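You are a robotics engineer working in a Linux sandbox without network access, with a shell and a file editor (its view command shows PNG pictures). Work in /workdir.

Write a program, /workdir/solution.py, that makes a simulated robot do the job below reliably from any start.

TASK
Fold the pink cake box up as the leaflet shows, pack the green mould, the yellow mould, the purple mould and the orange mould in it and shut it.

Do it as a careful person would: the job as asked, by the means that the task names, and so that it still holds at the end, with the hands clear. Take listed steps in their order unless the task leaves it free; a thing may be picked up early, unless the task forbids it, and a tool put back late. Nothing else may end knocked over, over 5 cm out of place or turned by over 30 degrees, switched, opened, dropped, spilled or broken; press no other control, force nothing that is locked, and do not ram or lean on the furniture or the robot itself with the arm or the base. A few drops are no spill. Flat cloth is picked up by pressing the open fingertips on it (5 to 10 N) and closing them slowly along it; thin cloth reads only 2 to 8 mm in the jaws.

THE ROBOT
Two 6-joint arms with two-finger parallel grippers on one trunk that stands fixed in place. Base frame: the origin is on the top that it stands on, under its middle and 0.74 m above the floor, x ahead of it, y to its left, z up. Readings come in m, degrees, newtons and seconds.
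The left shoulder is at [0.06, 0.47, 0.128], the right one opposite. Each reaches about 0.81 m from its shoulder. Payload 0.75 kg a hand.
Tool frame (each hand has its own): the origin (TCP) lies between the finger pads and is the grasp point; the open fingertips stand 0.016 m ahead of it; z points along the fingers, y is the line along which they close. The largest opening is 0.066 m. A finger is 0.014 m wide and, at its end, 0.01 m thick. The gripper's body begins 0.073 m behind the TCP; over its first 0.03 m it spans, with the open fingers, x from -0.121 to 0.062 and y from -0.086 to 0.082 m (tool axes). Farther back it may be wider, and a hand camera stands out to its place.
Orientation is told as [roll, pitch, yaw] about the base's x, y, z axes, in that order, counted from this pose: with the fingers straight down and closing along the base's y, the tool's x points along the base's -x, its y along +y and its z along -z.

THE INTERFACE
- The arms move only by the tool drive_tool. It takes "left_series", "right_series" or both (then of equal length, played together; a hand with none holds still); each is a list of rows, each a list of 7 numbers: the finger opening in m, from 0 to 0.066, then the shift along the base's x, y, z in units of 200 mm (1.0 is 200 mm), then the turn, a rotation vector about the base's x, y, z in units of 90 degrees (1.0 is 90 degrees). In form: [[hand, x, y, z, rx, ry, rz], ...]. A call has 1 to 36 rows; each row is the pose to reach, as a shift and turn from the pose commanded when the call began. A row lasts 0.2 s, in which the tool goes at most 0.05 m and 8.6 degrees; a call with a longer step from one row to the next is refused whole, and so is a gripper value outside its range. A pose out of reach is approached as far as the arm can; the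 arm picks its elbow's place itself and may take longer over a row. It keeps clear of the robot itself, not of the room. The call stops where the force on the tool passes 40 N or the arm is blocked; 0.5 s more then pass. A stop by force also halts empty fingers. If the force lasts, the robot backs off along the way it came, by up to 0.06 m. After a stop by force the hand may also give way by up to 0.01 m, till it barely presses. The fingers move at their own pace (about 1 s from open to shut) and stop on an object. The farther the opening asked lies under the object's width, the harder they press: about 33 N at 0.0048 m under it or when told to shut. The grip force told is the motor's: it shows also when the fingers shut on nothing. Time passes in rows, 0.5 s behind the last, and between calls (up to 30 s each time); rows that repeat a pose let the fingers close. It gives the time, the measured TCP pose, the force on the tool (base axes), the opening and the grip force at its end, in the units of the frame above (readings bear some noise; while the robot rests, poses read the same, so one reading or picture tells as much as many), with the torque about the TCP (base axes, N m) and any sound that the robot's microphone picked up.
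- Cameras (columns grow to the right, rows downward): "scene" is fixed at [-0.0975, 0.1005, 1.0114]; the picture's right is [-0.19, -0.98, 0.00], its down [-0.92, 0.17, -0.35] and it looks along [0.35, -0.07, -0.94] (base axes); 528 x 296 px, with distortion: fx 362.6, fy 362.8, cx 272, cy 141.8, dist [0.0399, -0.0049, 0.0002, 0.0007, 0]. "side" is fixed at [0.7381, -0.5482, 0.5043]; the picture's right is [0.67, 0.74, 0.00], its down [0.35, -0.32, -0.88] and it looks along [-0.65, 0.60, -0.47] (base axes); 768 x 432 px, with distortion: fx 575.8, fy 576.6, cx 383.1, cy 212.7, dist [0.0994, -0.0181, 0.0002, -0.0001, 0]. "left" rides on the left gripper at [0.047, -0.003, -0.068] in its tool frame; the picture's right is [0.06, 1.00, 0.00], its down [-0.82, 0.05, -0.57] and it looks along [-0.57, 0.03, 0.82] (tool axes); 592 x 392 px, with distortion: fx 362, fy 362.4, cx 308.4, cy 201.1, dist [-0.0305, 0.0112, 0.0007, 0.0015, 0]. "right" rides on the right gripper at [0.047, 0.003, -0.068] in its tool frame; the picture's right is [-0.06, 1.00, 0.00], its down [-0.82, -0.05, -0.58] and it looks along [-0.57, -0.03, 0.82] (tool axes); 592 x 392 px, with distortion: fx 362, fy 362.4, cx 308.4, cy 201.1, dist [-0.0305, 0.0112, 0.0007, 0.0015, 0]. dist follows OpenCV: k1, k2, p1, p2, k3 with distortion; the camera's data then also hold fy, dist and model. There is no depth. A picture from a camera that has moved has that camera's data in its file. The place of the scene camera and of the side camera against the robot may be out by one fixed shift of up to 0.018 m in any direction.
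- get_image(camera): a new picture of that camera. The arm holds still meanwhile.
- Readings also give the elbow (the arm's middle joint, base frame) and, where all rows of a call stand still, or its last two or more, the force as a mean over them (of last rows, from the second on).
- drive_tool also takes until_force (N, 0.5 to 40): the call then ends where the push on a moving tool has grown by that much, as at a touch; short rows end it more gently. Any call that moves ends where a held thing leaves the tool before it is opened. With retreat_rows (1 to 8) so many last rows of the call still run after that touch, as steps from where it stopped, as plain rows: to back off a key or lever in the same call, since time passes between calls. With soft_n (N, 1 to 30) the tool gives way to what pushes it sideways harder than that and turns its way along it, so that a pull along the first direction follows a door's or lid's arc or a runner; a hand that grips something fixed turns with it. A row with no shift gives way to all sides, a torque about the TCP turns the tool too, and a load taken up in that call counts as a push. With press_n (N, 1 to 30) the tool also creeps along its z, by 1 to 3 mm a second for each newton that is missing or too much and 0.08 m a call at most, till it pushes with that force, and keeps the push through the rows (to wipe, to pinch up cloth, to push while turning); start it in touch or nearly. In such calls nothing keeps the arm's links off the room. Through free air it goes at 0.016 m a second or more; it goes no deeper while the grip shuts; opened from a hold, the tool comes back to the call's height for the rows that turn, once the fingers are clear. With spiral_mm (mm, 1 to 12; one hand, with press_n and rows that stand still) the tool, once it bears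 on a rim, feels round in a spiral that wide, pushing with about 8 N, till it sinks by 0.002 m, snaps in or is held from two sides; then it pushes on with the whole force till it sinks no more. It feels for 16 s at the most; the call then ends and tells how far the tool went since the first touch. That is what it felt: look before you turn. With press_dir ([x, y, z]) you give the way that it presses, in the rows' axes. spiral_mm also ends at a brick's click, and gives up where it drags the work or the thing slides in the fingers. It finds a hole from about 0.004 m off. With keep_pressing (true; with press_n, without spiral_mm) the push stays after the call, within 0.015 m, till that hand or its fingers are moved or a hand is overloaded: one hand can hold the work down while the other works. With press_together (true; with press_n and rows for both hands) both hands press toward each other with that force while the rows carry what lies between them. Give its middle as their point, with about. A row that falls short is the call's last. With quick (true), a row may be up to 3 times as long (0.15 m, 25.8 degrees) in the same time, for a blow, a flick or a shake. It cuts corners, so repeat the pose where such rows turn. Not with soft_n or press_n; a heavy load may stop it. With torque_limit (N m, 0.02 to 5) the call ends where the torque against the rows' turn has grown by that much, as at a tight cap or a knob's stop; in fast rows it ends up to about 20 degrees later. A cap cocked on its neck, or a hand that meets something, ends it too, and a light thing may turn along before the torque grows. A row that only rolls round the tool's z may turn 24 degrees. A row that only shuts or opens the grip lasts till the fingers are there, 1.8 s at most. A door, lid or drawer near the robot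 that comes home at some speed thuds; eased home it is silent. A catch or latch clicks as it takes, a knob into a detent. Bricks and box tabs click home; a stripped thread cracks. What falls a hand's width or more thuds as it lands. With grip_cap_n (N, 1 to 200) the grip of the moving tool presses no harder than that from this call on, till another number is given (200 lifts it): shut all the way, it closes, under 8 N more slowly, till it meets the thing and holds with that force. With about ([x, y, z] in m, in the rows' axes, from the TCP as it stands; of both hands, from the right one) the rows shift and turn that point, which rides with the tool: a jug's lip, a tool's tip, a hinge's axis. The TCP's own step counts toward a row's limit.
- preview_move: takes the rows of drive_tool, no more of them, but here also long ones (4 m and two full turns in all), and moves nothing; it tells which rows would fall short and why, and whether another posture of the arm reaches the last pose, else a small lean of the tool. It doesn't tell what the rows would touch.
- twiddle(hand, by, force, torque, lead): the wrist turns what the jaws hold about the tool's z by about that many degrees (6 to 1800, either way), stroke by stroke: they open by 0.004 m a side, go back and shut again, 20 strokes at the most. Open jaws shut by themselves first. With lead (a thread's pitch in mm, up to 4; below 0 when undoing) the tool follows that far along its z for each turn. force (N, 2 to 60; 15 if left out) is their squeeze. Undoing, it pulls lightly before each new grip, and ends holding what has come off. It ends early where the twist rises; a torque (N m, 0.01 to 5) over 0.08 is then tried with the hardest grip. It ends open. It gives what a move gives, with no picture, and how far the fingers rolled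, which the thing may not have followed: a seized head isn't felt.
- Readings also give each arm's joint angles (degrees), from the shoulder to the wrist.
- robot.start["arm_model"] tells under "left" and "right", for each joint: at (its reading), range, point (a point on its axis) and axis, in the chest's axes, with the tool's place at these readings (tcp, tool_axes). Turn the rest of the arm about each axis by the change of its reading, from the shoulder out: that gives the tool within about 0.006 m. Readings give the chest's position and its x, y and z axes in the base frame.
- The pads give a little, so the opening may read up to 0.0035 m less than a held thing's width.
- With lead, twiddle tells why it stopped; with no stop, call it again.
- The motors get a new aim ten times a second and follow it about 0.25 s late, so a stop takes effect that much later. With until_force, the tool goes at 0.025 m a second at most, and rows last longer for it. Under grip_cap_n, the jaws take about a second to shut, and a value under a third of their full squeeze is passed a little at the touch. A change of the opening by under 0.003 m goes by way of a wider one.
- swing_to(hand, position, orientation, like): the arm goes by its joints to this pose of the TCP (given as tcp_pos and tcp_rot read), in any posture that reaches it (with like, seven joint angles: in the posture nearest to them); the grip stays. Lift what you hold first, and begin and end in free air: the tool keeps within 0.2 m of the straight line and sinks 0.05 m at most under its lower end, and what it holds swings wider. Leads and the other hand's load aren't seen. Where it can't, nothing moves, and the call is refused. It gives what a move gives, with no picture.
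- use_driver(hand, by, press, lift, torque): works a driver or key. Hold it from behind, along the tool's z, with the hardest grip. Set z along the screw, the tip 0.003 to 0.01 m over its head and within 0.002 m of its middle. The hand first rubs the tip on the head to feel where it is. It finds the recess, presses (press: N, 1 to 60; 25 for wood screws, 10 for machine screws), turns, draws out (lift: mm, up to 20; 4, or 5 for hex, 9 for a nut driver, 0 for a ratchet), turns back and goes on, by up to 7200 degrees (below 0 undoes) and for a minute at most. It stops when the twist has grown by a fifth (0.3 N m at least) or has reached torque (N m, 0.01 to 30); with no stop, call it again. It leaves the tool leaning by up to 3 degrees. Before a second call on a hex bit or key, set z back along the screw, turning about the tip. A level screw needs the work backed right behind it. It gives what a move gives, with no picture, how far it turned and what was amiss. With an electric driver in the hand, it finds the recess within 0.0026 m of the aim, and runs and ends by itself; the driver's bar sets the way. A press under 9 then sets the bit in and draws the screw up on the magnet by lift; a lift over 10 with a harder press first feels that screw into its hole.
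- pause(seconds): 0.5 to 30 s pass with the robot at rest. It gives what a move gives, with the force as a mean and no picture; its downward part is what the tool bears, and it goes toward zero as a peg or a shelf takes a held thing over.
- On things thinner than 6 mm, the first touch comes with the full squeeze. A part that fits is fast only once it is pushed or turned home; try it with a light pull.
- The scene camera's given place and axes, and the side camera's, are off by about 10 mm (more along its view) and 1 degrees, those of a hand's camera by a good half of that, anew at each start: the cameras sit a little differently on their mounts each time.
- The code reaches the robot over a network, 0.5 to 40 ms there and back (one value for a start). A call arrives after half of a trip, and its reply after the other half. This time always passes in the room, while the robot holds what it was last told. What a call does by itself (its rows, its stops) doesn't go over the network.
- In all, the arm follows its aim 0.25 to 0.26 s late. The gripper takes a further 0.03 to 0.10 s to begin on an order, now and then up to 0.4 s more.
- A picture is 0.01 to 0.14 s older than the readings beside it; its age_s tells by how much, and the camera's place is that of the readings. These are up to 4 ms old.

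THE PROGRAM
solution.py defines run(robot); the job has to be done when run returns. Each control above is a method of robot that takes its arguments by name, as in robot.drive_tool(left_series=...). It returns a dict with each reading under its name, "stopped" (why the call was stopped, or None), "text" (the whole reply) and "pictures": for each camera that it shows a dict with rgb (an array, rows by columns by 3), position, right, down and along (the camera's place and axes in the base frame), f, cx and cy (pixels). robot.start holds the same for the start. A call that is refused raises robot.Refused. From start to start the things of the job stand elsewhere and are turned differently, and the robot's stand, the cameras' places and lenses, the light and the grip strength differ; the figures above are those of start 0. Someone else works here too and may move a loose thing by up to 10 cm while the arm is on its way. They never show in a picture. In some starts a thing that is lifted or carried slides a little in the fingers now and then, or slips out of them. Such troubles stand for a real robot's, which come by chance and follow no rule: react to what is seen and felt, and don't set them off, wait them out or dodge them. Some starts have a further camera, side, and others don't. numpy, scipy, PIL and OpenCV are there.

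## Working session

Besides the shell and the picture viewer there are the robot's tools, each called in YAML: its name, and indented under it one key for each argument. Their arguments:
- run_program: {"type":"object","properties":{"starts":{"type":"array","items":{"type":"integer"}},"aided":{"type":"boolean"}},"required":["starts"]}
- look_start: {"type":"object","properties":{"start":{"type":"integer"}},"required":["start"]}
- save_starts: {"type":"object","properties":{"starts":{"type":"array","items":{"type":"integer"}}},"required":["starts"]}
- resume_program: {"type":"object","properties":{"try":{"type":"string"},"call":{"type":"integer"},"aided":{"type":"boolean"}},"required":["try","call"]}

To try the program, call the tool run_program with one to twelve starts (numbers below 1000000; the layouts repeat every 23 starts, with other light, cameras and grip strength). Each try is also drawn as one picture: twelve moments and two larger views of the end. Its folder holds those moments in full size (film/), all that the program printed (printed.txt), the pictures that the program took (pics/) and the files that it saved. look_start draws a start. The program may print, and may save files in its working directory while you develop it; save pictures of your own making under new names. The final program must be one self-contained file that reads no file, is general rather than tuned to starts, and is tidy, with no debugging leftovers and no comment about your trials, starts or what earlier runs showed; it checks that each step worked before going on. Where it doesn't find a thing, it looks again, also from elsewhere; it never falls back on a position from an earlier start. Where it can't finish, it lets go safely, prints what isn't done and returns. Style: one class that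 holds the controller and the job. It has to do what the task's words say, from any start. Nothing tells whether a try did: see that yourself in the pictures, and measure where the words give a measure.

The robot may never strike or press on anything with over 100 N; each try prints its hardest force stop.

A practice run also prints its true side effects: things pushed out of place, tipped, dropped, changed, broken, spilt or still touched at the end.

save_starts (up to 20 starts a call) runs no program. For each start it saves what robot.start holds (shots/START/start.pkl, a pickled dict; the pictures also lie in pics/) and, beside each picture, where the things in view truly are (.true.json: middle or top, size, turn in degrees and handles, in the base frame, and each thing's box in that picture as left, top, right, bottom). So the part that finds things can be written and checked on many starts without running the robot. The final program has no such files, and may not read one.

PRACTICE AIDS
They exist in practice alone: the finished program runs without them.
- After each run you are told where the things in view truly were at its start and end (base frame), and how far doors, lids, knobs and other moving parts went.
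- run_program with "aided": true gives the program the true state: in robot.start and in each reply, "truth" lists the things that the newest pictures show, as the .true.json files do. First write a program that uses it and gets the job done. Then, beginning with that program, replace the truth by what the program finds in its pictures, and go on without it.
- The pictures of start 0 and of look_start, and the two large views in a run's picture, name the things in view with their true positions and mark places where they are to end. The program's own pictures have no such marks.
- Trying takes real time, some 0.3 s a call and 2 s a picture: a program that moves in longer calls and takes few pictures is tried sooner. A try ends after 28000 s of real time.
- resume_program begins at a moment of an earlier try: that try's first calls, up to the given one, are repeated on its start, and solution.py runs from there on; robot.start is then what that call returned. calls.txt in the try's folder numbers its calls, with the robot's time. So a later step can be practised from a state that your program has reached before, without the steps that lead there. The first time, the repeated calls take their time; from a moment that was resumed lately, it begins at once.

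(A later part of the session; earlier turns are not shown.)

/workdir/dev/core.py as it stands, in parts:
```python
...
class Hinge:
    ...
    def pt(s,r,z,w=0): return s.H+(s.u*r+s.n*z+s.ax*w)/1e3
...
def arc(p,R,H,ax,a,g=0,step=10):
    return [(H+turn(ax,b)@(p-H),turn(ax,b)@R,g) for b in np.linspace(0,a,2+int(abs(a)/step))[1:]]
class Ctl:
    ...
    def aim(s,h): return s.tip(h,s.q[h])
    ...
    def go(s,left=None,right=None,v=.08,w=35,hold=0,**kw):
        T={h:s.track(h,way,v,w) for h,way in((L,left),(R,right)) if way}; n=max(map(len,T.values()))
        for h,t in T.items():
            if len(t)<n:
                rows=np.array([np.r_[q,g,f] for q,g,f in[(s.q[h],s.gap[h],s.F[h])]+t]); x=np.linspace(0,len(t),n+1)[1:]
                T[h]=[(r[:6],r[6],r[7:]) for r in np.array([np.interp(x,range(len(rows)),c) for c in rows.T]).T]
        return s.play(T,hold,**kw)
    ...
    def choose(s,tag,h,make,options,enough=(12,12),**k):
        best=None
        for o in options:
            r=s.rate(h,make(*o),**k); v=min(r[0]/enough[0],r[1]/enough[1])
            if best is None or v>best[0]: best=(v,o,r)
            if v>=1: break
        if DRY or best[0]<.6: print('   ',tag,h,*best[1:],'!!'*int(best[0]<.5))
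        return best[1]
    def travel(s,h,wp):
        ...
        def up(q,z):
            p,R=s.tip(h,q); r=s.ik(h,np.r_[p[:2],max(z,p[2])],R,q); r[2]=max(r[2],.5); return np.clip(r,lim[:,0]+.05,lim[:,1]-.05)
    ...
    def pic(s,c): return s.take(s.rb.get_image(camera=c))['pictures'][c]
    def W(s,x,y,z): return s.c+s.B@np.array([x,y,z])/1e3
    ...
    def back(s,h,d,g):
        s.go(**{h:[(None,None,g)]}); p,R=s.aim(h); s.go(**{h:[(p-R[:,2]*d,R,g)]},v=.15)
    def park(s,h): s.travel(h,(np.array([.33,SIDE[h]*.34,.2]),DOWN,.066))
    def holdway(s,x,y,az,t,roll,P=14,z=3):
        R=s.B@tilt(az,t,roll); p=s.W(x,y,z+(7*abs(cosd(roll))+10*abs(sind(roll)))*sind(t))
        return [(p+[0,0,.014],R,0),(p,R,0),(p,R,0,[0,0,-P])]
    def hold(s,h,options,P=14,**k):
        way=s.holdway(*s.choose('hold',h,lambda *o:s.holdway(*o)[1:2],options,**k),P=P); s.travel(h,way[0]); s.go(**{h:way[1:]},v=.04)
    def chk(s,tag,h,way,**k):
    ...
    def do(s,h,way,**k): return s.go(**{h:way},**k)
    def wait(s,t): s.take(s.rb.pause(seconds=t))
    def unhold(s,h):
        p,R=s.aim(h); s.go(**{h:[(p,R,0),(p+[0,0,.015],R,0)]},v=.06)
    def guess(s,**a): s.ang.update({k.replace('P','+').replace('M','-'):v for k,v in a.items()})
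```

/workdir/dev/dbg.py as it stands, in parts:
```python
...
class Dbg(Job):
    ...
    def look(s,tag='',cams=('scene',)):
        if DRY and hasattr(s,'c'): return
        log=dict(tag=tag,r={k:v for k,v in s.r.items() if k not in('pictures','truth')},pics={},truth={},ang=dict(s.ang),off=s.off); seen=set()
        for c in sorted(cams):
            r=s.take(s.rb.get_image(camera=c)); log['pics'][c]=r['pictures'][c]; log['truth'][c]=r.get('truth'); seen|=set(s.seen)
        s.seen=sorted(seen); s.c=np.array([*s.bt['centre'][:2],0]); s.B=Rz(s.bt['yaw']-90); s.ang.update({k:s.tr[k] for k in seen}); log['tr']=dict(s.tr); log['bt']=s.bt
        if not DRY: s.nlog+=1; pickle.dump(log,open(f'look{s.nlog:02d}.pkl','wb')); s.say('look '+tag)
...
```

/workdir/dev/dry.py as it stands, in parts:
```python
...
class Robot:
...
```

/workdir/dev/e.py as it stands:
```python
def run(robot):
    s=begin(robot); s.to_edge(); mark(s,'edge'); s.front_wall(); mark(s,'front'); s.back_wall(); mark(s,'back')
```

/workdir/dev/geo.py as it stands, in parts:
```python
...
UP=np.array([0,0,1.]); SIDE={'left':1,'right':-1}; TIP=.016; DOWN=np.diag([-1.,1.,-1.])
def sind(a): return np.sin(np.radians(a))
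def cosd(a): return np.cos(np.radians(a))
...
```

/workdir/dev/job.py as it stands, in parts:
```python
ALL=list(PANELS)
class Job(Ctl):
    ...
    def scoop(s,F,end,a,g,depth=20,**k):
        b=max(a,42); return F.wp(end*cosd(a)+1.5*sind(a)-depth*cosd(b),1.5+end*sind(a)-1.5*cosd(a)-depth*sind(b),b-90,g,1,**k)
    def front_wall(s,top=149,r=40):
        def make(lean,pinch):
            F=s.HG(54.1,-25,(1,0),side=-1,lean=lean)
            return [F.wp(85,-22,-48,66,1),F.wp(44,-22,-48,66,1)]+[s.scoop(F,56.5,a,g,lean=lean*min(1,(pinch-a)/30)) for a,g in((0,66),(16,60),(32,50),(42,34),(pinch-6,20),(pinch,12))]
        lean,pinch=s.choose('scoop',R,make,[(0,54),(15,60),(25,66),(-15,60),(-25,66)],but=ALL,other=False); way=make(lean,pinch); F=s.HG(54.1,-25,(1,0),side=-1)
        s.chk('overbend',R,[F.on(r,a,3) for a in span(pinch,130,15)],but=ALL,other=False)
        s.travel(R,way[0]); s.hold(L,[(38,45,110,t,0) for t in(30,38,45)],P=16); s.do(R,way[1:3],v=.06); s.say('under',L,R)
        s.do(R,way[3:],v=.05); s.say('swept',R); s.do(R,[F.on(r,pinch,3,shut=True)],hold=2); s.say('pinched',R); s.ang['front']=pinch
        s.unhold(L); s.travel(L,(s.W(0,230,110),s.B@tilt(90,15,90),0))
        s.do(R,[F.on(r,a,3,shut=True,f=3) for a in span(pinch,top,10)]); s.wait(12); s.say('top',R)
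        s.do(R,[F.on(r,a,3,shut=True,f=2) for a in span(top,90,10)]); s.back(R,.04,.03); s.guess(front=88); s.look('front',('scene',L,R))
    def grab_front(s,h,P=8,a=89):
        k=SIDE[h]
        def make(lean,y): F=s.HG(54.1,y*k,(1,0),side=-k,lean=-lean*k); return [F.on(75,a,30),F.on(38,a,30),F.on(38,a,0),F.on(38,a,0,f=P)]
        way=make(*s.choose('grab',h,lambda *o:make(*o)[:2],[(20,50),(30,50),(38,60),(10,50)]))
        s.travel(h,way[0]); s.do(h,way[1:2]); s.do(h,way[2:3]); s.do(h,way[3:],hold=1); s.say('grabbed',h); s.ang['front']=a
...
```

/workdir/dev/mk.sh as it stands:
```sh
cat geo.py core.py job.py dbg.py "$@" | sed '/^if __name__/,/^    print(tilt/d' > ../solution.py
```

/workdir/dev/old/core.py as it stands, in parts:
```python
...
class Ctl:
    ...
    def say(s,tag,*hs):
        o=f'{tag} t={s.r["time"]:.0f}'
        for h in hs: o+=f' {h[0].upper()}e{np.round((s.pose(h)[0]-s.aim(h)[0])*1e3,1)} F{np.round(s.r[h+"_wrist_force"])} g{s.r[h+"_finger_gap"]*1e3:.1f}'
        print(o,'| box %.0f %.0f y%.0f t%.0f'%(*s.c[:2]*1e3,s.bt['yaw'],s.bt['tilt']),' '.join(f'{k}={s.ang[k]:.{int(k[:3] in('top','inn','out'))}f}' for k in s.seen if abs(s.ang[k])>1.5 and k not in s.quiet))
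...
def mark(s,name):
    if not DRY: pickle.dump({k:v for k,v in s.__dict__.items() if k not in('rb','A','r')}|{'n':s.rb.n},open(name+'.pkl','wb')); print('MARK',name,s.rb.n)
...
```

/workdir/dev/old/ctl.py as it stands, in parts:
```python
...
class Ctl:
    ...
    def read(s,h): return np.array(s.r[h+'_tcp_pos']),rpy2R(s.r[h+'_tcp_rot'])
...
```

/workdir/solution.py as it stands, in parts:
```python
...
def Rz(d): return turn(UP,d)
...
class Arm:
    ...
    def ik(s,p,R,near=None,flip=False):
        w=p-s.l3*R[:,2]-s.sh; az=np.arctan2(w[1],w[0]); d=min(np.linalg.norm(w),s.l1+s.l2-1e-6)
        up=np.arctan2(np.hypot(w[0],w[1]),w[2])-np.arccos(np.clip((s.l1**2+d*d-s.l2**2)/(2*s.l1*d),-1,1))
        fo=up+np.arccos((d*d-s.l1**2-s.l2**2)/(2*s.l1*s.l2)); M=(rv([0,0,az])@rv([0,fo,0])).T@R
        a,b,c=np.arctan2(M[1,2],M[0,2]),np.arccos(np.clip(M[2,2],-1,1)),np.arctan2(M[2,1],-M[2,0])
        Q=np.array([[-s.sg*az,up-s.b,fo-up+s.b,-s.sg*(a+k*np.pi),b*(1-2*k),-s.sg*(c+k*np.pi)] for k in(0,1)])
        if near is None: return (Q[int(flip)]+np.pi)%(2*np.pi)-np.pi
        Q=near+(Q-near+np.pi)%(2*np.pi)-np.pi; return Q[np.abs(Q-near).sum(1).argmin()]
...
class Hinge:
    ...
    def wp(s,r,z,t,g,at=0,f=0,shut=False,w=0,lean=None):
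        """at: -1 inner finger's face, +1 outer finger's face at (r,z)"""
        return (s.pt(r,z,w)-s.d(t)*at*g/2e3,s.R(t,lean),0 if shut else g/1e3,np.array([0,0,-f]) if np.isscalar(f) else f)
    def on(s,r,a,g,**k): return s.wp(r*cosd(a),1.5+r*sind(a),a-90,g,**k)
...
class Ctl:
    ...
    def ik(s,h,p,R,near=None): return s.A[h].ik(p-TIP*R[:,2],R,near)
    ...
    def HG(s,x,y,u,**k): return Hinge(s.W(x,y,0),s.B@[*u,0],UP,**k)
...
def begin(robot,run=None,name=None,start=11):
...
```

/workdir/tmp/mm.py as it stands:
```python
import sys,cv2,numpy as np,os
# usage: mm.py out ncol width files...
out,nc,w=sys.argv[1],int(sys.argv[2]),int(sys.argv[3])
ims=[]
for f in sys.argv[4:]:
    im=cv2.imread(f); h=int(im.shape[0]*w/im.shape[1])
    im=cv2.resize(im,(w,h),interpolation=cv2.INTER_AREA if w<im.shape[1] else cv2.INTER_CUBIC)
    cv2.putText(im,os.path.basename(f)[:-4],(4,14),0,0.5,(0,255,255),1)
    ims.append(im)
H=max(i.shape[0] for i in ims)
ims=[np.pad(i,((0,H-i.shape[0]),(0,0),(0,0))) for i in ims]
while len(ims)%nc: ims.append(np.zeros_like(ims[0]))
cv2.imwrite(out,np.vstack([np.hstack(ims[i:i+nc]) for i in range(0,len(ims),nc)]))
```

```bash
cd /workdir/dev; cat > /tmp/a.py <<'E'
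import sys; sys.path.insert(0,'/workdir/dev')
from dry import *
np.set_printoptions(precision=0,suppress=True,linewidth=200)
G=runpy.run_path('/workdir/solution.py'); globals().update(G)
def setup(n):
    s=begin(Robot(n)); yaw=np.interp(s.edge,[.26,.38],[20,0]); s.c=np.array([s.edge-.016-(Rz(yaw)@[.0541,-.025,0])[0],-.13,0]); s.B=Rz(yaw); return s
if __name__=='__main__':
  s=setup(11); print(np.degrees(s.A[L].lim).T,np.degrees(s.A[R].lim).T)
  for n in(12,11,9):
    s=setup(n)
    for side in(1,-1):
      for lean in(20,35):
        F=s.HG(54.1,70,(1,0),side=side,lean=-lean); print(n,'L grab',side,lean,np.degrees(s.ik(L,*F.on(38,89,0)[:2])),np.degrees(s.ik(L,*F.on(38,68,0)[:2])))
    for side in(1,-1):
      for lean in(0,-25,-40):
        F=s.HG(-54.1,-20,(-1,0),side=side,lean=lean); q=None; o=[]
        for w in[F.wp(223,10,-48,66,1),F.on(181,50,3),F.on(181,100,3),F.on(181,153,3)]: q=s.ik(R,*w[:2],q); o.append(np.degrees(q))
        print(n,'R lid',side,lean,*o)
E
cp /tmp/a.py probe.py; python3 probe.py
```

```text
(no output)
```

```bash
cd /workdir/dev; sed -i "s/^G=runpy.run_path('\/workdir\/solution.py'); globals().update(G)/G=runpy.run_path('\/workdir\/solution.py'); globals().update({k:v for k,v in G.items() if k[:2]!='__'})/" probe.py; python3 probe.py
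```

```text
[[-175. -104.    2. -175. -105. -175.]
 [ 175.   70.  178.  175.  126.  175.]] [[-175. -104.    2. -175. -105. -175.]
 [ 175.   70.  178.  175.  126.  175.]]
12 L grab 1 20 [73. 28. 87.  1. 46.  2.] [ 62.  30.  86.  31.  50. -22.]
12 L grab 1 35 [ 73.  22. 102.  -1.  21.   3.] [ 62.  24. 102.  52.  30. -42.]
12 L grab -1 20 [  73.   28.   87.    1.   46. -178.] [ 62.  30.  86.  31.  50. 158.]
12 L grab -1 35 [  73.   22.  102.   -1.   21. -177.] [ 62.  24. 102.  52.  30. 138.]
12 R lid 1 0 [144.  12. 128. -39.  76.  57.] [125. -12. 127. -39.  80.  28.] [ 65.   0.  96.   7.  90. -44.] [ 45.  63.  32.  36. 139. -48.]
12 R lid 1 -25 [154.   4. 145. -59.  64.  77.] [129. -29. 144. -52.  62.  36.] [ 53. -11. 112.  27.  73. -60.] [ 37.  48.  63.  47. 116. -54.]
12 R lid 1 -40 [159.   3. 155. -76.  62.  95.] [128. -39. 155. -64.  49.  43.] [ 46. -15. 122.  44.  67. -76.] [ 33.  42.  79.  55. 105. -60.]
12 R lid -1 0 [ 144.   12.  128.  -39.   76. -123.] [ 125.  -12.  127.  -39.   80. -152.] [  65.    0.   96.    7.   90. -224.] [  45.   63.   32.   36.  139. -228.]
12 R lid -1 -25 [ 154.    4.  145.  -59.   64. -103.] [ 129.  -29.  144.  -52.   62. -144.] [  53.  -11.  112.   27.   73. -240.] [  37.   48.   63.   47.  116. -234.]
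12 R lid -1 -40 [159.   3. 155. -76.  62. -85.] [ 128.  -39.  155.  -64.   49. -137.] [  46.  -15.  122.   44.   67. -256.] [  33.   42.   79.   55.  105. -240.]
11 L grab 1 20 [ 56.  45.  56.  13.  63. -38.] [ 49.  69.  12.  30.  96. -32.]
11 L grab 1 35 [ 53.  37.  75.  31.  43. -55.] [ 47.  49.  56.  42.  66. -50.]
11 L grab -1 20 [ 56.  45.  56.  13.  63. 142.] [ 49.  69.  12.  30.  96. 148.]
11 L grab -1 35 [ 53.  37.  75.  31.  43. 125.] [ 47.  49.  56.  42.  66. 130.]
11 R lid 1 0 [118.  18. 118. -43.  76.  50.] [101.  -2. 116. -40.  78.  24.] [ 51.  11.  83.   8.  93. -40.] [ 30.  74.  12.  49. 144. -32.]
11 R lid 1 -25 [124.   9. 137. -66.  60.  71.] [102. -17. 136. -54.  54.  33.] [ 41.  -2. 103.  27.  71. -54.] [ 24.  58.  45.  53. 118. -43.]
11 R lid 1 -40 [126.   7. 148. -87.  57.  91.] [ 99. -25. 147. -71.  38.  45.] [  35.   -6.  114. -137.  -62.  111.] [  20.   48.   67. -121. -104.  128.]
11 R lid -1 0 [ 118.   18.  118.  -43.   76. -130.] [ 101.   -2.  116.  -40.   78. -156.] [  51.   11.   83.    8.   93. -220.] [  30.   74.   12.   49.  144. -212.]
11 R lid -1 -25 [ 124.    9.  137.  -66.   60. -109.] [ 102.  -17.  136.  -54.   54. -147.] [  41.   -2.  103.   27.   71. -234.] [  24.   58.   45.   53.  118. -223.]
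11 R lid -1 -40 [126.   7. 148. -87.  57. -89.] [  99.  -25.  147.  -71.   38. -135.] [  35.   -6.  114. -137.  -62.  -69.] [  20.   48.   67. -121. -104.  -52.]
9 L grab 1 20 [ 52.  53.  40.  14.  71. -40.] [ 46.  70.  12.  30.  97. -36.]
9 L grab 1 35 [ 49.  43.  64.  30.  50. -56.] [ 44.  60.  35.  40.  76. -46.]
9 L grab -1 20 [ 52.  53.  40.  14.  71. 140.] [ 46.  70.  12.  30.  97. 144.]
9 L grab -1 35 [ 49.  43.  64.  30.  50. 124.] [ 44.  60.  35.  40.  76. 134.]
9 R lid 1 0 [111.  16. 121. -47.  72.  48.] [ 93.  -2. 117. -42.  73.  19.] [ 46.  17.  74.   7.  96. -43.] [ 28.  74.  12.  47. 145. -35.]
9 R lid 1 -25 [115.   6. 141. -73.  56.  71.] [ 91. -18. 136. -55.  46.  26.] [ 37.   5.  95.  27.  74. -57.] [ 22.  74.  12.  62. 128. -27.]
9 R lid 1 -40 [115.   5. 153. -98.  53.  94.] [ 85. -25. 147. -72.  27.  38.] [  31.    0.  106. -137.  -65.  109.] [  18.   58.   47. -119. -110.  137.]
9 R lid -1 0 [ 111.   16.  121.  -47.   72. -132.] [  93.   -2.  117.  -42.   73. -161.] [  46.   17.   74.    7.   96. -223.] [  28.   74.   12.   47.  145. -215.]
9 R lid -1 -25 [ 115.    6.  141.  -73.   56. -109.] [  91.  -18.  136.  -55.   46. -154.] [  37.    5.   95.   27.   74. -237.] [  22.   74.   12.   62.  128. -207.]
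9 R lid -1 -40 [115.   5. 153. -98.  53. -86.] [  85.  -25.  147.  -72.   27. -142.] [  31.    0.  106. -137.  -65.  -71.] [  18.   58.   47. -119. -110.  -43.]
```

```bash
cd /workdir/dev; python3 - <<'E'
s=open('job.py').read()
s=s.replace("return [F.wp(85,-22,-48,66,1),F.wp(44,-22,-48,66,1)]+","return [F.wp(74,14,-30,66,1),F.wp(66,-22,-35,66,1),F.wp(44,-22,-48,66,1)]+")
s=s.replace("[(0,54),(15,60),(25,66),(-15,60),(-25,66)]","[(0,54),(15,60),(25,66),(35,70)]").replace("s.do(R,way[1:3],v=.06); s.say('under',L,R)\n        s.do(R,way[3:],v=.05)","s.do(R,way[1:4],v=.06); s.say('under',L,R)\n        s.do(R,way[4:],v=.05)")
i=s.index("    def grab_front"); s=s[:i]+'''    def grab_front(s,h,P=8,a=89,sides=(-1,1),then=lambda w:[]):
        k=SIDE[h]
        def make(side,lean,y): F=s.HG(54.1,y*k,(1,0),side=side*k,lean=-lean*k); return [F.on(75,a,30),F.on(38,a,30),F.on(38,a,0),F.on(38,a,0,f=P)]
        way=make(*s.choose('grab',h,lambda *o:make(*o)[:2]+then(make(*o)[2]),[(j,*o) for j in sides for o in((20,50),(30,55),(38,60),(10,50))]))
        s.travel(h,way[0]); s.do(h,way[1:2]); s.do(h,way[2:3]); s.do(h,way[3:],hold=1); s.say('grabbed',h); s.ang['front']=a
    def back_wall(s,top=152,lag=30):
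        def make(lean,pinch):
            F=s.HG(-54.1,-20,(-1,0),side=1,lean=lean)
            def on(a): b=a-lag*max(0,a-110)/(top-110); return F.wp(161*cosd(a)+22*cosd(b),1.5+161*sind(a)+22*sind(b),b-90,0,lean=pinch)
            return [F.wp(219,32,-48,66,1),F.wp(181,32,-48,66,1)]+[s.scoop(F,211,a,g,28,lean=lean+(pinch-lean)*(a-18)/32) for a,g in((18,66),(26,56),(35,40),(42,26),(50,14))]+[on(a) for a in(50,65,80,95,110,120,130,140,146,top)]
        way=make(*s.choose('lid',R,make,[(a,b) for a in(-20,-32,-10) for b in(-20,-30,-40)],but=ALL,other=False)); G=s.HG(54.1,0,(1,0))
        def tipped(w): return [(p+[0,0,.02*(i+1)],Q,0) for i,(p,Q,_) in enumerate(arc(*w[:2],G.pt(1.5,0),G.ax,-16))]
        s.travel(R,way[0]); s.grab_front(L,P=2,sides=(1,),then=tipped); p,Q=s.aim(L); up=tipped((p,Q))
        s.do(L,up); s.say('tipped',L); s.do(R,way[1:2],v=.06); s.do(L,up[:1]+[(p,Q,0,-2*UP)]); s.back(L,.04,.03); s.say('rests',R)
        s.hold(L,[(10,150,90,t,0) for t in(35,28)],P=15,rise=.03); s.say('held',L); mark(s,'rests')
        s.do(R,way[2:7],v=.08); s.say('swept',R); s.do(R,way[7:8],hold=2); s.say('pinched',R); mark(s,'lid')
        s.do(R,way[8:12],v=.12); s.say('mid',R); s.do(R,way[12:],v=.12); s.say('top',R); s.wait(12); s.say('top',R); mark(s,'top')
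        s.do(R,way[-2:9:-1],v=.15); s.back(R,.045,.03); s.unhold(L); s.guess(back=88); s.look('back',('scene',L,R))
'''
open('job.py','w').write(s)
s=open('core.py').read()
s=s.replace("def hold(s,h,options,P=14,**k):","def hold(s,h,options,P=14,rise=.014,**k):").replace("s.travel(h,way[0]); s.go(**{h:way[1:]},v=.04)","s.travel(h,(way[1][0]+rise*UP,*way[1][1:])); s.go(**{h:way[1:]},v=.04)")
open('core.py','w').write(s)
E
sh mk.sh e.py; python3 dry.py 11 12 9 6 | grep -v drag
```

```text
== start 11
    scoop right (15, 60) (17, 35, 'table') 
    overbend right (38, 43, 'table') 
    hold left (38, 45, 110, 30, 0) (29, 18, 'base') 
    lid right (-32, -20) (31, 12, 'leaflet') 
    grab left (1, 30, 55) (13, 13, 'front') 
    hold left (10, 150, 90, 35, 0) (24, 16, 'inner+') 
100 s 41 calls
== start 12
    scoop right (0, 54) (16, 37, 'table') 
    overbend right (34, 43, 'table') 
    hold left (38, 45, 110, 38, 0) (21, 15, 'base') 
  !! travel clearance left (np.float64(-0.0025159807672761794), 'hand')
    lid right (-20, -20) (24, 34, 'table') 
    grab left (1, 20, 50) (38, 13, 'front') 
    hold left (10, 150, 90, 28, 0) (15, 19, 'inner+') 
105 s 41 calls
== start 9
    scoop right (25, 66) (14, 31, 'table') 
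    overbend right (35, 43, 'table') 
    hold left (38, 45, 110, 30, 0) (24, 18, 'base') 
    lid right (-32, -20) (18, 12, 'leaflet') 
    grab left (1, 38, 60) (12, 12, 'front') 
    hold left (10, 150, 90, 35, 0) (29, 16, 'inner+') 
102 s 41 calls
== start 6
    scoop right (0, 54) (14, 39, 'table') 
    overbend right (35, 43, 'table') 
    hold left (38, 45, 110, 38, 0) (15, 15, 'base') 
    lid right (-20, -20) (32, 23, 'leaflet') 
    grab left (1, 20, 50) (30, 13, 'front') 
    hold left (10, 150, 90, 28, 0) (15, 19, 'inner+') 
101 s 41 calls
```

run_program:
  starts: [11]
  aided: true

```text
start 11: the program ran to its end; ended at 104 s after 51 calls; force stops 0; side effects: none; picture: runs/051_start11/film.png
truly, at the start (base frame, m): pink cake box middle [0.222, -0.118, 0.002], turned 89.0 degrees; mould middle [0.07, 0.339, 0.02], turned -129.0 degrees; pink cake box inside top [0.218, -0.118, 0.003], turned 89.0 degrees; mould middle [0.017, 0.274, 0.02], turned -122.0 degrees; mould middle [0.135, 0.286, 0.02], turned -115.0 degrees; mould middle [0.083, 0.221, 0.02], turned -108.0 degrees; pink cake box left inner wall middle [0.218, -0.317, 0.002], turned to 0.0 degrees (shut 90.0, open 0.0); pink cake box left front ear middle [0.3, -0.248, 0.002], turned to -0.0 degrees (shut 90.0, open 0.0); pink cake box left wall top middle [0.218, -0.286, 0.002], turned to 0.0 degrees (shut 90.0, open 0.0); pink cake box left outer wall middle [0.219, -0.255, 0.002], turned to -0.0 degrees (shut 90.0, open 0.0); small white board middle [0.076, 0.28, 0.005], turned -129.0 degrees; pink cake box right inner wall middle [0.226, 0.08, 0.002], turned to 0.0 degrees (shut 90.0, open 0.0); pink cake box left back ear middle [0.139, -0.245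, 0.002], turned to 0.0 degrees (shut 90.0, open 0.0); pink cake box right wall top middle [0.225, 0.05, 0.002], turned to 0.0 degrees (shut 90.0, open 0.0); pink cake box front wall middle [0.304, -0.12, 0.002], turned to -0.0 degrees (shut 90.0, open 0.0); pink cake box right front ear middle [0.305, 0.009, 0.002], turned to -0.0 degrees (shut 90.0, open 0.0)
truly, at the end (base frame, m): pink cake box middle [0.304, -0.122, 0.002], turned 90.0 degrees; mould middle [0.07, 0.339, 0.02], turned -129.0 degrees; pink cake box inside top [0.3, -0.122, 0.003], turned 90.0 degrees; mould middle [0.017, 0.274, 0.02], turned -122.0 degrees; mould middle [0.135, 0.286, 0.02], turned -115.0 degrees; mould middle [0.083, 0.221, 0.02], turned -108.0 degrees; pink cake box right wall top middle [0.302, 0.046, 0.002], turned to 0.9 degrees (shut 90.0, open 0.0); pink cake box right outer wall middle [0.303, 0.015, 0.002], turned to -0.0 degrees (shut 90.0, open 0.0); pink cake box right inner wall middle [0.302, 0.077, 0.002], turned to -0.0 degrees (shut 90.0, open 0.0); pink cake box right front ear middle [0.363, 0.007, 0.028], turned to -12.2 degrees (shut 90.0, open 0.0); pink cake box right back ear middle [0.222, 0.006, 0.002], turned to 0.3 degrees (shut 90.0, open 0.0); pink cake box front wall middle [0.359, -0.121, 0.029], turned to 87.8 degrees (shut 90.0, open 0.0); pink cake box right lid wing middle [0.139, -0.006, 0.002], turned to 0.3 degrees (shut 90.0, open 0.0); pink cake box back wall middle [0.222, -0.122, 0.002], turned to -0.0 degrees (shut 90.0, open 0.0); pink cake box lid middle [0.141, -0.123, 0.002], turned to 0.3 degrees (shut 90.0, open 0.0); pink cake box left front ear middle [0.365, -0.249, 0.028], turned to -12.2 degrees (shut 90.0, open 0.0)
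truly, parts that move: pink cake box left inner wall turns from 90 (shut) to 0 (open) degrees: 0 at the start, 0 to 0 on the way, -0 at the end; pink cake box left front ear turns from 90 (shut) to 0 (open) degrees: -0 at the start, -26.9 to -0 on the way, -12.2 at the end; pink cake box left wall top turns from 90 (shut) to 0 (open) degrees: 0 at the start, 0 to 0.4 on the way, 0.4 at the end; pink cake box left outer wall turns from 90 (shut) to 0 (open) degrees: -0 at the start, -0 to 0.4 on the way, 0.4 at the end; pink cake box right inner wall turns from 90 (shut) to 0 (open) degrees: 0 at the start, 0 to 0 on the way, -0 at the end; pink cake box left back ear turns from 90 (shut) to 0 (open) degrees: 0 at the start, 0 to 0.5 on the way, 0.5 at the end; pink cake box right wall top turns from 90 (shut) to 0 (open) degrees: 0 at the start, 0 to 0.9 on the way, 0.9 at the end; pink cake box front wall turns from 90 (shut) to 0 (open) degrees: -0 at the start, -0 to 147.6 on the way, 87.8 at the end
look start t=0 | box 222 -118 y-1 t0 
down t=10 Le[ 0.3  0.4 -0.7] F[-1.  3. 10.] g0.1 Re[-1.5 -1.3 -0.5] F[ 0. -1. 11.] g0.1 | box 222 -118 y-1 t0 
dragged t=13 Le[-5.3 -1.2 -0.1] F[-8.  9.  7.] g0.1 Re[-2.8  0.8 -0.2] F[-10.  -0.   9.] g0.1 | box 300 -129 y1 t0 
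look edge t=15 | box 302 -129 y1 t0 
MARK edge 11
under t=25 Le[-0.6  0.5  0.6] F[  7. -11.  19.] g0.1 Re[-0.1 -0.5 -0.1] F[12.  6. -6.] g66.2 | box 302 -129 y1 t0 
swept t=28 Re[ 7.2 -6.7 -4.6] F[17.  7. -6.] g12.4 | box 298 -128 y-1 t0 front=46.2
pinched t=29 Re[-0.5 -5.5 -1.7] F[-16. -12.   1.] g2.6 | box 299 -127 y0 t0 front=55.5
top t=50 Re[ 0.5 -0.5  1.6] F[2. 1. 9.] g2.6 | box 302 -123 y0 t0 front=147.6 fear-=-26.9 fear+=-26.9
look front t=55 | box 302 -123 y1 t0 fear+=-12.3 fear-=-12.3 front=87.9
MARK front 27
grabbed t=66 Le[-1.4 -0.4  1.2] F[-3.  5.  3.] g2.7 | box 302 -123 y1 t0 front=89.6
tipped t=67 Le[ 1.6  1.2 -0.7] F[-12.  14.  -1.] g2.7 | box 306 -121 y1 t7 front=67.3
rests t=72 Re[-1.4 -1.7 -0.4] F[-4.  5. -4.] g65.9 | box 304 -122 y0 t0 front=87.9
held t=77 Le[0.8 1.2 0.6] F[ 0. -2. 18.] g0.1 | box 304 -122 y0 t0 
MARK rests 39
swept t=79 Re[-2.3  1.1  1.5] F[-1. -0. -4.] g13.9 | box 304 -122 y0 t0 
pinched t=80 Re[-1.8 -1.5 -2.6] F[ 2. -1.  2.] g0.0 | box 304 -122 y0 t0 
MARK lid 41
mid t=84 Re[ 1.  -1.2 -1. ] F[-8. -5. -2.] g0.0 | box 304 -122 y0 t0 
top t=86 Re[-0.7 -0.7 -0. ] F[-12.  -6.  -0.] g0.0 | box 304 -122 y0 t0 
top t=98 Re[ 1.1 -0.3 -0.5] F[-7. -3.  0.] g0.0 | box 304 -122 y0 t0 
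MARK top 44
look back t=104 | box 304 -122 y0 t0 
MARK back 51
```

```bash
cd /workdir/dev; python3 - <<'E'
s=open('job.py').read()
s=s.replace("; G=s.HG(54.1,0,(1,0))\n","\n").replace("def tipped(w): return [(p+[0,0,.02*(i+1)],Q,0) for i,(p,Q,_) in enumerate(arc(*w[:2],G.pt(1.5,0),G.ax,-16))]","def tipped(w): return arc(*w[:2],s.W(0,229,0),s.B[:,0],-19)")
s=s.replace("s.do(L,up); s.say('tipped',L);","s.do(L,up); s.say('tipped',L); s.pic('side');").replace("s.say('rests',R)","s.say('rests',R); s.pic('side')")
open('job.py','w').write(s)
E
cat > e.py <<'E'
def run(robot):
    s=begin(robot,'051','front'); s.back_wall(); mark(s,'back')
E
sh mk.sh e.py; python3 dry.py 11
```

```text
== start 11
    lid right (-32, -20) (30, 8, 'leaflet') 
    grab left (1, 20, 50) (18, 13, 'front') 
    hold left (10, 150, 90, 35, 0) (25, 16, 'inner+') 
50 s 23 calls
```

resume_program:
  try: "051_start11"
  call: 27
  aided: true

```text
start 11: the program ran to its end; ended at 106 s after 26 calls; force stops 0; side effects: none; picture: runs/052_start11/film.png
truly, at the start (base frame, m): pink cake box middle [0.222, -0.118, 0.002], turned 89.0 degrees; mould middle [0.07, 0.339, 0.02], turned -129.0 degrees; pink cake box inside top [0.218, -0.118, 0.003], turned 89.0 degrees; mould middle [0.017, 0.274, 0.02], turned -122.0 degrees; mould middle [0.135, 0.286, 0.02], turned -115.0 degrees; mould middle [0.083, 0.221, 0.02], turned -108.0 degrees; pink cake box left inner wall middle [0.218, -0.317, 0.002], turned to 0.0 degrees (shut 90.0, open 0.0); pink cake box left front ear middle [0.3, -0.248, 0.002], turned to -0.0 degrees (shut 90.0, open 0.0); pink cake box left wall top middle [0.218, -0.286, 0.002], turned to 0.0 degrees (shut 90.0, open 0.0); pink cake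 box left outer wall middle [0.219, -0.255, 0.002], turned to -0.0 degrees (shut 90.0, open 0.0); small white board middle [0.076, 0.28, 0.005], turned -129.0 degrees; pink cake box right inner wall middle [0.226, 0.08, 0.002], turned to 0.0 degrees (shut 90.0, open 0.0); pink cake box left back ear middle [0.139, -0.245, 0.002], turned to 0.0 degrees (shut 90.0, open 0.0); pink cake box right wall top middle [0.225, 0.05, 0.002], turned to 0.0 degrees (shut 90.0, open 0.0); pink cake box front wall middle [0.304, -0.12, 0.002], turned to -0.0 degrees (shut 90.0, open 0.0); pink cake box right front ear middle [0.305, 0.009, 0.002], turned to -0.0 degrees (shut 90.0, open 0.0)
truly, at the end (base frame, m): pink cake box middle [0.306, -0.12, 0.002], turned 91.0 degrees; mould middle [0.07, 0.339, 0.02], turned -129.0 degrees; pink cake box inside top [0.302, -0.12, 0.003], turned 91.0 degrees; mould middle [0.017, 0.274, 0.02], turned -122.0 degrees; mould middle [0.135, 0.286, 0.02], turned -115.0 degrees; mould middle [0.083, 0.221, 0.02], turned -108.0 degrees; pink cake box right wall top middle [0.302, 0.048, 0.002], turned to 1.3 degrees (shut 90.0, open 0.0); pink cake box right outer wall middle [0.303, 0.016, 0.002], turned to -0.0 degrees (shut 90.0, open 0.0); pink cake box right inner wall middle [0.301, 0.078, 0.003], turned to 1.1 degrees (shut 90.0, open 0.0); pink cake box right front ear middle [0.363, 0.009, 0.028], turned to -12.4 degrees (shut 90.0, open 0.0); pink cake box right back ear middle [0.245, 0.007, 0.028], turned to -1.0 degrees (shut 90.0, open 0.0); pink cake box tuck flap middle [0.234, -0.122, 0.185], turned to -11.5 degrees (shut 90.0, open 0.0); pink cake box right lid wing middle [0.239, -0.004, 0.11], turned to 0.7 degrees (shut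 90.0, open 0.0); pink cake box lid middle [0.242, -0.122, 0.109], turned to 5.3 degrees (shut 90.0, open 0.0); pink cake box left lid wing middle [0.245, -0.239, 0.11], turned to 0.1 degrees (shut 90.0, open 0.0); pink cake box front wall middle [0.361, -0.119, 0.029], turned to 87.7 degrees (shut 90.0, open 0.0)
truly, parts that move: pink cake box left inner wall turns from 90 (shut) to 0 (open) degrees: 0 at the start, 0 to 0 on the way, -0 at the end; pink cake box left front ear turns from 90 (shut) to 0 (open) degrees: -0 at the start, -27.1 to -0 on the way, -12.4 at the end; pink cake box left wall top turns from 90 (shut) to 0 (open) degrees: 0 at the start, 0 to 0.4 on the way, 0.4 at the end; pink cake box left outer wall turns from 90 (shut) to 0 (open) degrees: -0 at the start, -0 to 0.1 on the way, 0.1 at the end; pink cake box right inner wall turns from 90 (shut) to 0 (open) degrees: 0 at the start, 0 to 1.1 on the way, 1.1 at the end; pink cake box left back ear turns from 90 (shut) to 0 (open) degrees: 0 at the start, 0 to 0.1 on the way, 0.1 at the end; pink cake box right wall top turns from 90 (shut) to 0 (open) degrees: 0 at the start, 0 to 1.8 on the way, 1.3 at the end; pink cake box front wall turns from 90 (shut) to 0 (open) degrees: -0 at the start, -0 to 147.6 on the way, 87.7 at the end
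grabbed t=66 Le[-1.8  0.1 -1.7] F[ 1. -0.  5.] g2.4 | box 300 -122 y0 t0 front=89.0
tipped t=68 Le[ 2.4  1.4 -1. ] F[ 10. -11.   0.] g2.4 | box 306 -109 y1 t20 front=82.6 outer+=3.1 top+=1.2
rests t=73 Re[-1.7 -2.  -0.8] F[-4.  4. -4.] g65.8 | box 305 -120 y1 t8 lid=1.3 front=87.7 outer+=0.8 back=1.6 inner+=1.1
held t=78 Le[ 0.8 -0.1  0.6] F[ 3. -4. 17.] g0.0 | box 307 -121 y2 t4 outer+=4.3 tuck=1.0 lid=5.1 bear+=3.5 back=6.4
MARK rests 41
swept t=80 Re[-5.7  1.1  0.5] F[-2. -1. -7.] g13.7 | box 307 -121 y2 t4 tuck=3.8 bear+=1.4 lid=12.8
pinched t=82 Re[-7.6  0.1 -2. ] F[-3. -0.  6.] g2.6 | box 307 -121 y2 t3 outer+=3.3 tuck=0.9 lid=11.8
MARK lid 43
mid t=85 Re[1.8 0.5 4.8] F[-6. -6.  1.] g1.9 | box 307 -121 y2 t1 outer+=0.4 tuck=-2.9 lid=10.4
top t=87 Re[1.4 1.4 8.2] F[-6. -3.  5.] g1.9 | box 307 -121 y2 t0 tuck=-34.2 bear+=-3.5 lid=17.4
top t=99 Re[2.6 1.5 6.7] F[-4. -2.  5.] g1.9 | box 307 -121 y2 t0 bear+=-8.3 lid=15.5
MARK top 46
look back t=106 | box 306 -120 y1 t0 bear+=-1.0 lid=5.3 tuck=-11.5
MARK back 53
```

```bash
cd /workdir; ls runs/052_start11/pics | tr '\n' ' '; python3 tmp/mm.py tmp/v.png 2 700 $(ls runs/052_start11/pics/*side.png | tail -2) $(ls runs/052_start11/pics/*left.png | tail -1) $(ls runs/052_start11/pics/*scene.png | tail -1)
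```

```text
034_scene.json 034_scene.png 043_side.json 043_side.png 049_side.json 049_side.png 066_left.json 066_left.png 067_right.json 067_right.png 068_scene.json 068_scene.png 
```

View /workdir/tmp/v.png

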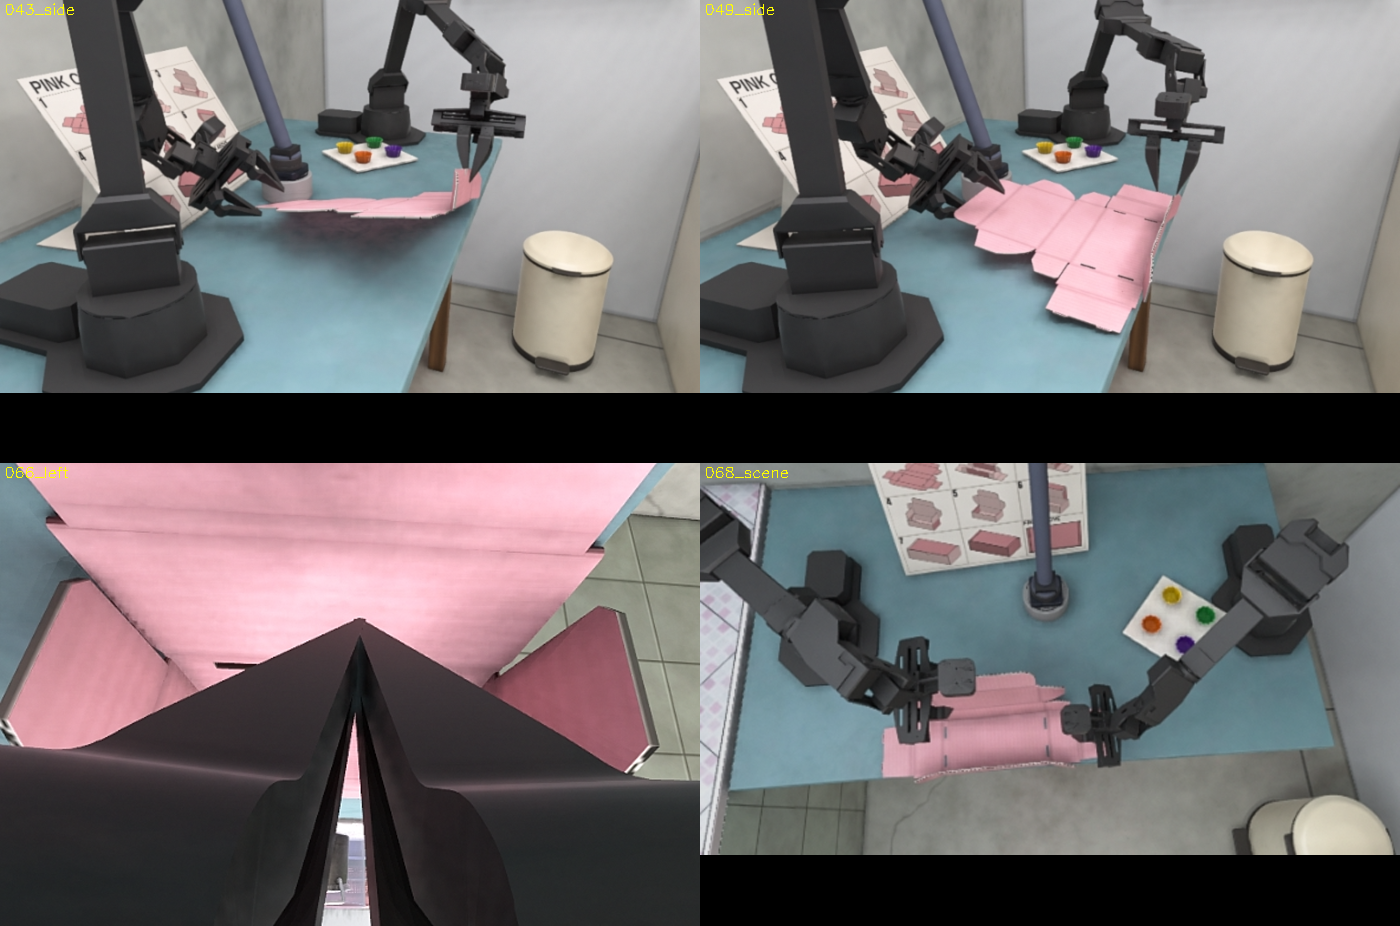

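```bash
cd /workdir/dev; python3 - <<'E'
s=open('job.py').read()
s=s.replace("s.B[:,0],-19)","s.B[:,0],-24)").replace("F.wp(219,32,-48,66,1),F.wp(181,32,-48,66,1)","F.wp(219,26,-48,66,1),F.wp(183,26,-48,66,1)").replace(" s.pic('side');","").replace("; s.pic('side')","").replace("top=152,lag=30","top=150,lag=30")
s=s.replace("s.say('top',R); s.wait(12); s.say('top',R); mark(s,'top')\n","""s.say('top',R); s.guess(back=138,lid=15,tuck=-32); mark(s,'top')
        s.unhold(L); s.say('unheld',R); over=[(-6,60,90,t,0) for t in(20,30,12)]; o=s.choose('press',L,lambda *o:s.holdway(*o,z=z)[1:2],over,but=['lid','back','wing+']); press=s.holdway(*o,z=z,P=12)
        s.travel(L,(press[1][0]+.04*UP,*press[1][1:])); s.do(L,press[1:],v=.04); s.say('pressed',L,R); s.pic('side'); s.wait(12); s.do(L,[press[1],(press[1][0]+.04*UP,*press[1][1:])]); s.park(L)
""").replace("lag=30):","lag=30,z=22):").replace("s.back(R,.045,.03); s.unhold(L); s.guess(back=88); s.look('back',('scene',L,R))","s.back(R,.045,.03); s.guess(back=88,lid=0,tuck=-10); s.park(R); s.look('back',('scene','side',L,R))").replace("in(50,65,80,95,110,120,130,140,146,top)","in(50,65,80,95,110,120,130,138,145,top)")
open('job.py','w').write(s)
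E
sh mk.sh e.py; python3 dry.py 11
```

```text
== start 11
    lid right (-32, -20) (31, 5, 'leaflet') !!
    grab left (1, 20, 50) (18, 13, 'front') 
    hold left (10, 150, 90, 35, 0) (25, 16, 'inner+') 
    press left (-6, 60, 90, 30, 0) (35, 11, 'tuck') 
64 s 28 calls
```

resume_program:
  try: "051_start11"
  call: 27
  aided: true

```text
start 11: the program ran to its end; ended at 122 s after 31 calls; force stops 0; side effects: none; picture: runs/053_start11/film.png
truly, at the start (base frame, m): pink cake box middle [0.222, -0.118, 0.002], turned 89.0 degrees; mould middle [0.07, 0.339, 0.02], turned -129.0 degrees; pink cake box inside top [0.218, -0.118, 0.003], turned 89.0 degrees; mould middle [0.017, 0.274, 0.02], turned -122.0 degrees; mould middle [0.135, 0.286, 0.02], turned -115.0 degrees; mould middle [0.083, 0.221, 0.02], turned -108.0 degrees; pink cake box left inner wall middle [0.218, -0.317, 0.002], turned to 0.0 degrees (shut 90.0, open 0.0); pink cake box left front ear middle [0.3, -0.248, 0.002], turned to -0.0 degrees (shut 90.0, open 0.0); pink cake box left wall top middle [0.218, -0.286, 0.002], turned to 0.0 degrees (shut 90.0, open 0.0); pink cake box left outer wall middle [0.219, -0.255, 0.002], turned to -0.0 degrees (shut 90.0, open 0.0); small white board middle [0.076, 0.28, 0.005], turned -129.0 degrees; pink cake box right inner wall middle [0.226, 0.08, 0.002], turned to 0.0 degrees (shut 90.0, open 0.0); pink cake box left back ear middle [0.139, -0.245, 0.002], turned to 0.0 degrees (shut 90.0, open 0.0); pink cake box right wall top middle [0.225, 0.05, 0.002], turned to 0.0 degrees (shut 90.0, open 0.0); pink cake box front wall middle [0.304, -0.12, 0.002], turned to -0.0 degrees (shut 90.0, open 0.0); pink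 cake box right front ear middle [0.305, 0.009, 0.002], turned to -0.0 degrees (shut 90.0, open 0.0)
truly, at the end (base frame, m): pink cake box middle [0.279, -0.122, 0.002], turned 92.0 degrees; mould middle [0.07, 0.339, 0.02], turned -129.0 degrees; pink cake box inside top [0.275, -0.122, 0.003], turned 92.0 degrees; mould middle [0.017, 0.274, 0.02], turned -122.0 degrees; mould middle [0.135, 0.286, 0.02], turned -115.0 degrees; mould middle [0.083, 0.221, 0.02], turned -108.0 degrees; pink cake box left lid wing middle [0.236, -0.241, 0.111], turned to 0.1 degrees (shut 90.0, open 0.0); pink cake box left front ear middle [0.344, -0.248, 0.028], turned to -12.4 degrees (shut 90.0, open 0.0); pink cake box left inner wall middle [0.286, -0.321, 0.002], turned to -0.0 degrees (shut 90.0, open 0.0); pink cake box left wall top middle [0.285, -0.29, 0.002], turned to 0.4 degrees (shut 90.0, open 0.0); pink cake box left outer wall middle [0.284, -0.259, 0.002], turned to 0.1 degrees (shut 90.0, open 0.0); pink cake box left back ear middle [0.22, -0.25, 0.029], turned to -27.2 degrees (shut 90.0, open 0.0); pink cake box tuck flap middle [0.232, -0.124, 0.186], turned to -11.7 degrees (shut 90.0, open 0.0); pink cake box lid middle [0.232, -0.124, 0.11], turned to 1.5 degrees (shut 90.0, open 0.0); pink cake box front wall middle [0.334, -0.12, 0.029], turned to 87.4 degrees (shut 90.0, open 0.0); pink cake box back wall middle [0.226, -0.124, 0.03], turned to 92.8 degrees (shut 90.0, open 0.0)
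truly, parts that move: pink cake box left inner wall turns from 90 (shut) to 0 (open) degrees: 0 at the start, 0 to 0 on the way, -0 at the end; pink cake box left front ear turns from 90 (shut) to 0 (open) degrees: -0 at the start, -12.4 to -0 on the way, -12.4 at the end; pink cake box left wall top turns from 90 (shut) to 0 (open) degrees: 0 at the start, 0 to 0.4 on the way, 0.4 at the end; pink cake box left outer wall turns from 90 (shut) to 0 (open) degrees: -0 at the start, -0 to 0.1 on the way, 0.1 at the end; pink cake box right inner wall turns from 90 (shut) to 0 (open) degrees: 0 at the start, 0 to 1.6 on the way, 1.2 at the end; pink cake box left back ear turns from 90 (shut) to 0 (open) degrees: 0 at the start, -37.1 to 0 on the way, -27.2 at the end; pink cake box right wall top turns from 90 (shut) to 0 (open) degrees: 0 at the start, 0 to 1.9 on the way, 1.1 at the end; pink cake box front wall turns from 90 (shut) to 0 (open) degrees: -0 at the start, -0 to 95.9 on the way, 87.4 at the end
    lid right (-32, -20) (31, 5, 'leaflet') !!
grabbed t=66 Le[-2.2  0.7 -1.4] F[ 2. -2.  6.] g2.6 | box 300 -122 y0 t0 front=89.1
tipped t=68 Le[ 1.3  1.  -1.8] F[ 10. -10.  -1.] g2.6 | box 304 -103 y0 t25 front=80.9 outer+=4.3 top+=1.9 inner+=1.5 bear+=1.1
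rests t=72 Re[-0.5 -1.5 -0.4] F[-4.  4. -3.] g65.8 | box 305 -121 y1 t7 lid=1.3 front=87.7 outer+=0.7 back=1.5
held t=77 Le[0.5 0.6 0.5] F[-0. -2. 19.] g0.0 | box 306 -121 y2 t3 outer+=3.3 lid=4.7 bear+=2.6 back=6.0 wing+=1.3
MARK rests 39
swept t=80 Re[-4.4  0.8  0.8] F[-2.  0. -6.] g13.6 | box 307 -121 y2 t4 tuck=3.7 bear+=1.4 lid=13.1
pinched t=81 Re[-8.1  0.6 -2.2] F[-2. -1.  4.] g2.1 | box 306 -121 y2 t3 tuck=1.2 lid=11.6
MARK lid 41
mid t=84 Re[2.3 1.1 5. ] F[-8. -4.  1.] g1.9 | box 306 -121 y2 t1 outer+=0.9 tuck=-3.5 lid=10.1
top t=86 Re[0.6 0.  8. ] F[-10.  -5.   5.] g1.9 | box 306 -121 y2 t0 outer+=-0.1 tuck=-32.2 bear+=-3.5 lid=13.9
MARK top 43
unheld t=88 Re[1.  0.  7.6] F[-6. -3.  4.] g1.9 | box 306 -121 y1 t0 bear+=-6.6 lid=12.6
pressed t=96 Le[ 1.1 -2.8 14.6] F[ 1. -3. 20.] g0.0 Re[ 3.8 -2.4  6. ] F[-4. -3.  3.] g1.9 | box 307 -123 y1 t0 tuck=-31.0 bear+=-18.2 back=145.4 lid=4.7
look back t=122 | box 279 -122 y2 t0 back=92.8 bear-=-27.2 lid=1.5 tuck=-11.7
MARK back 58
```

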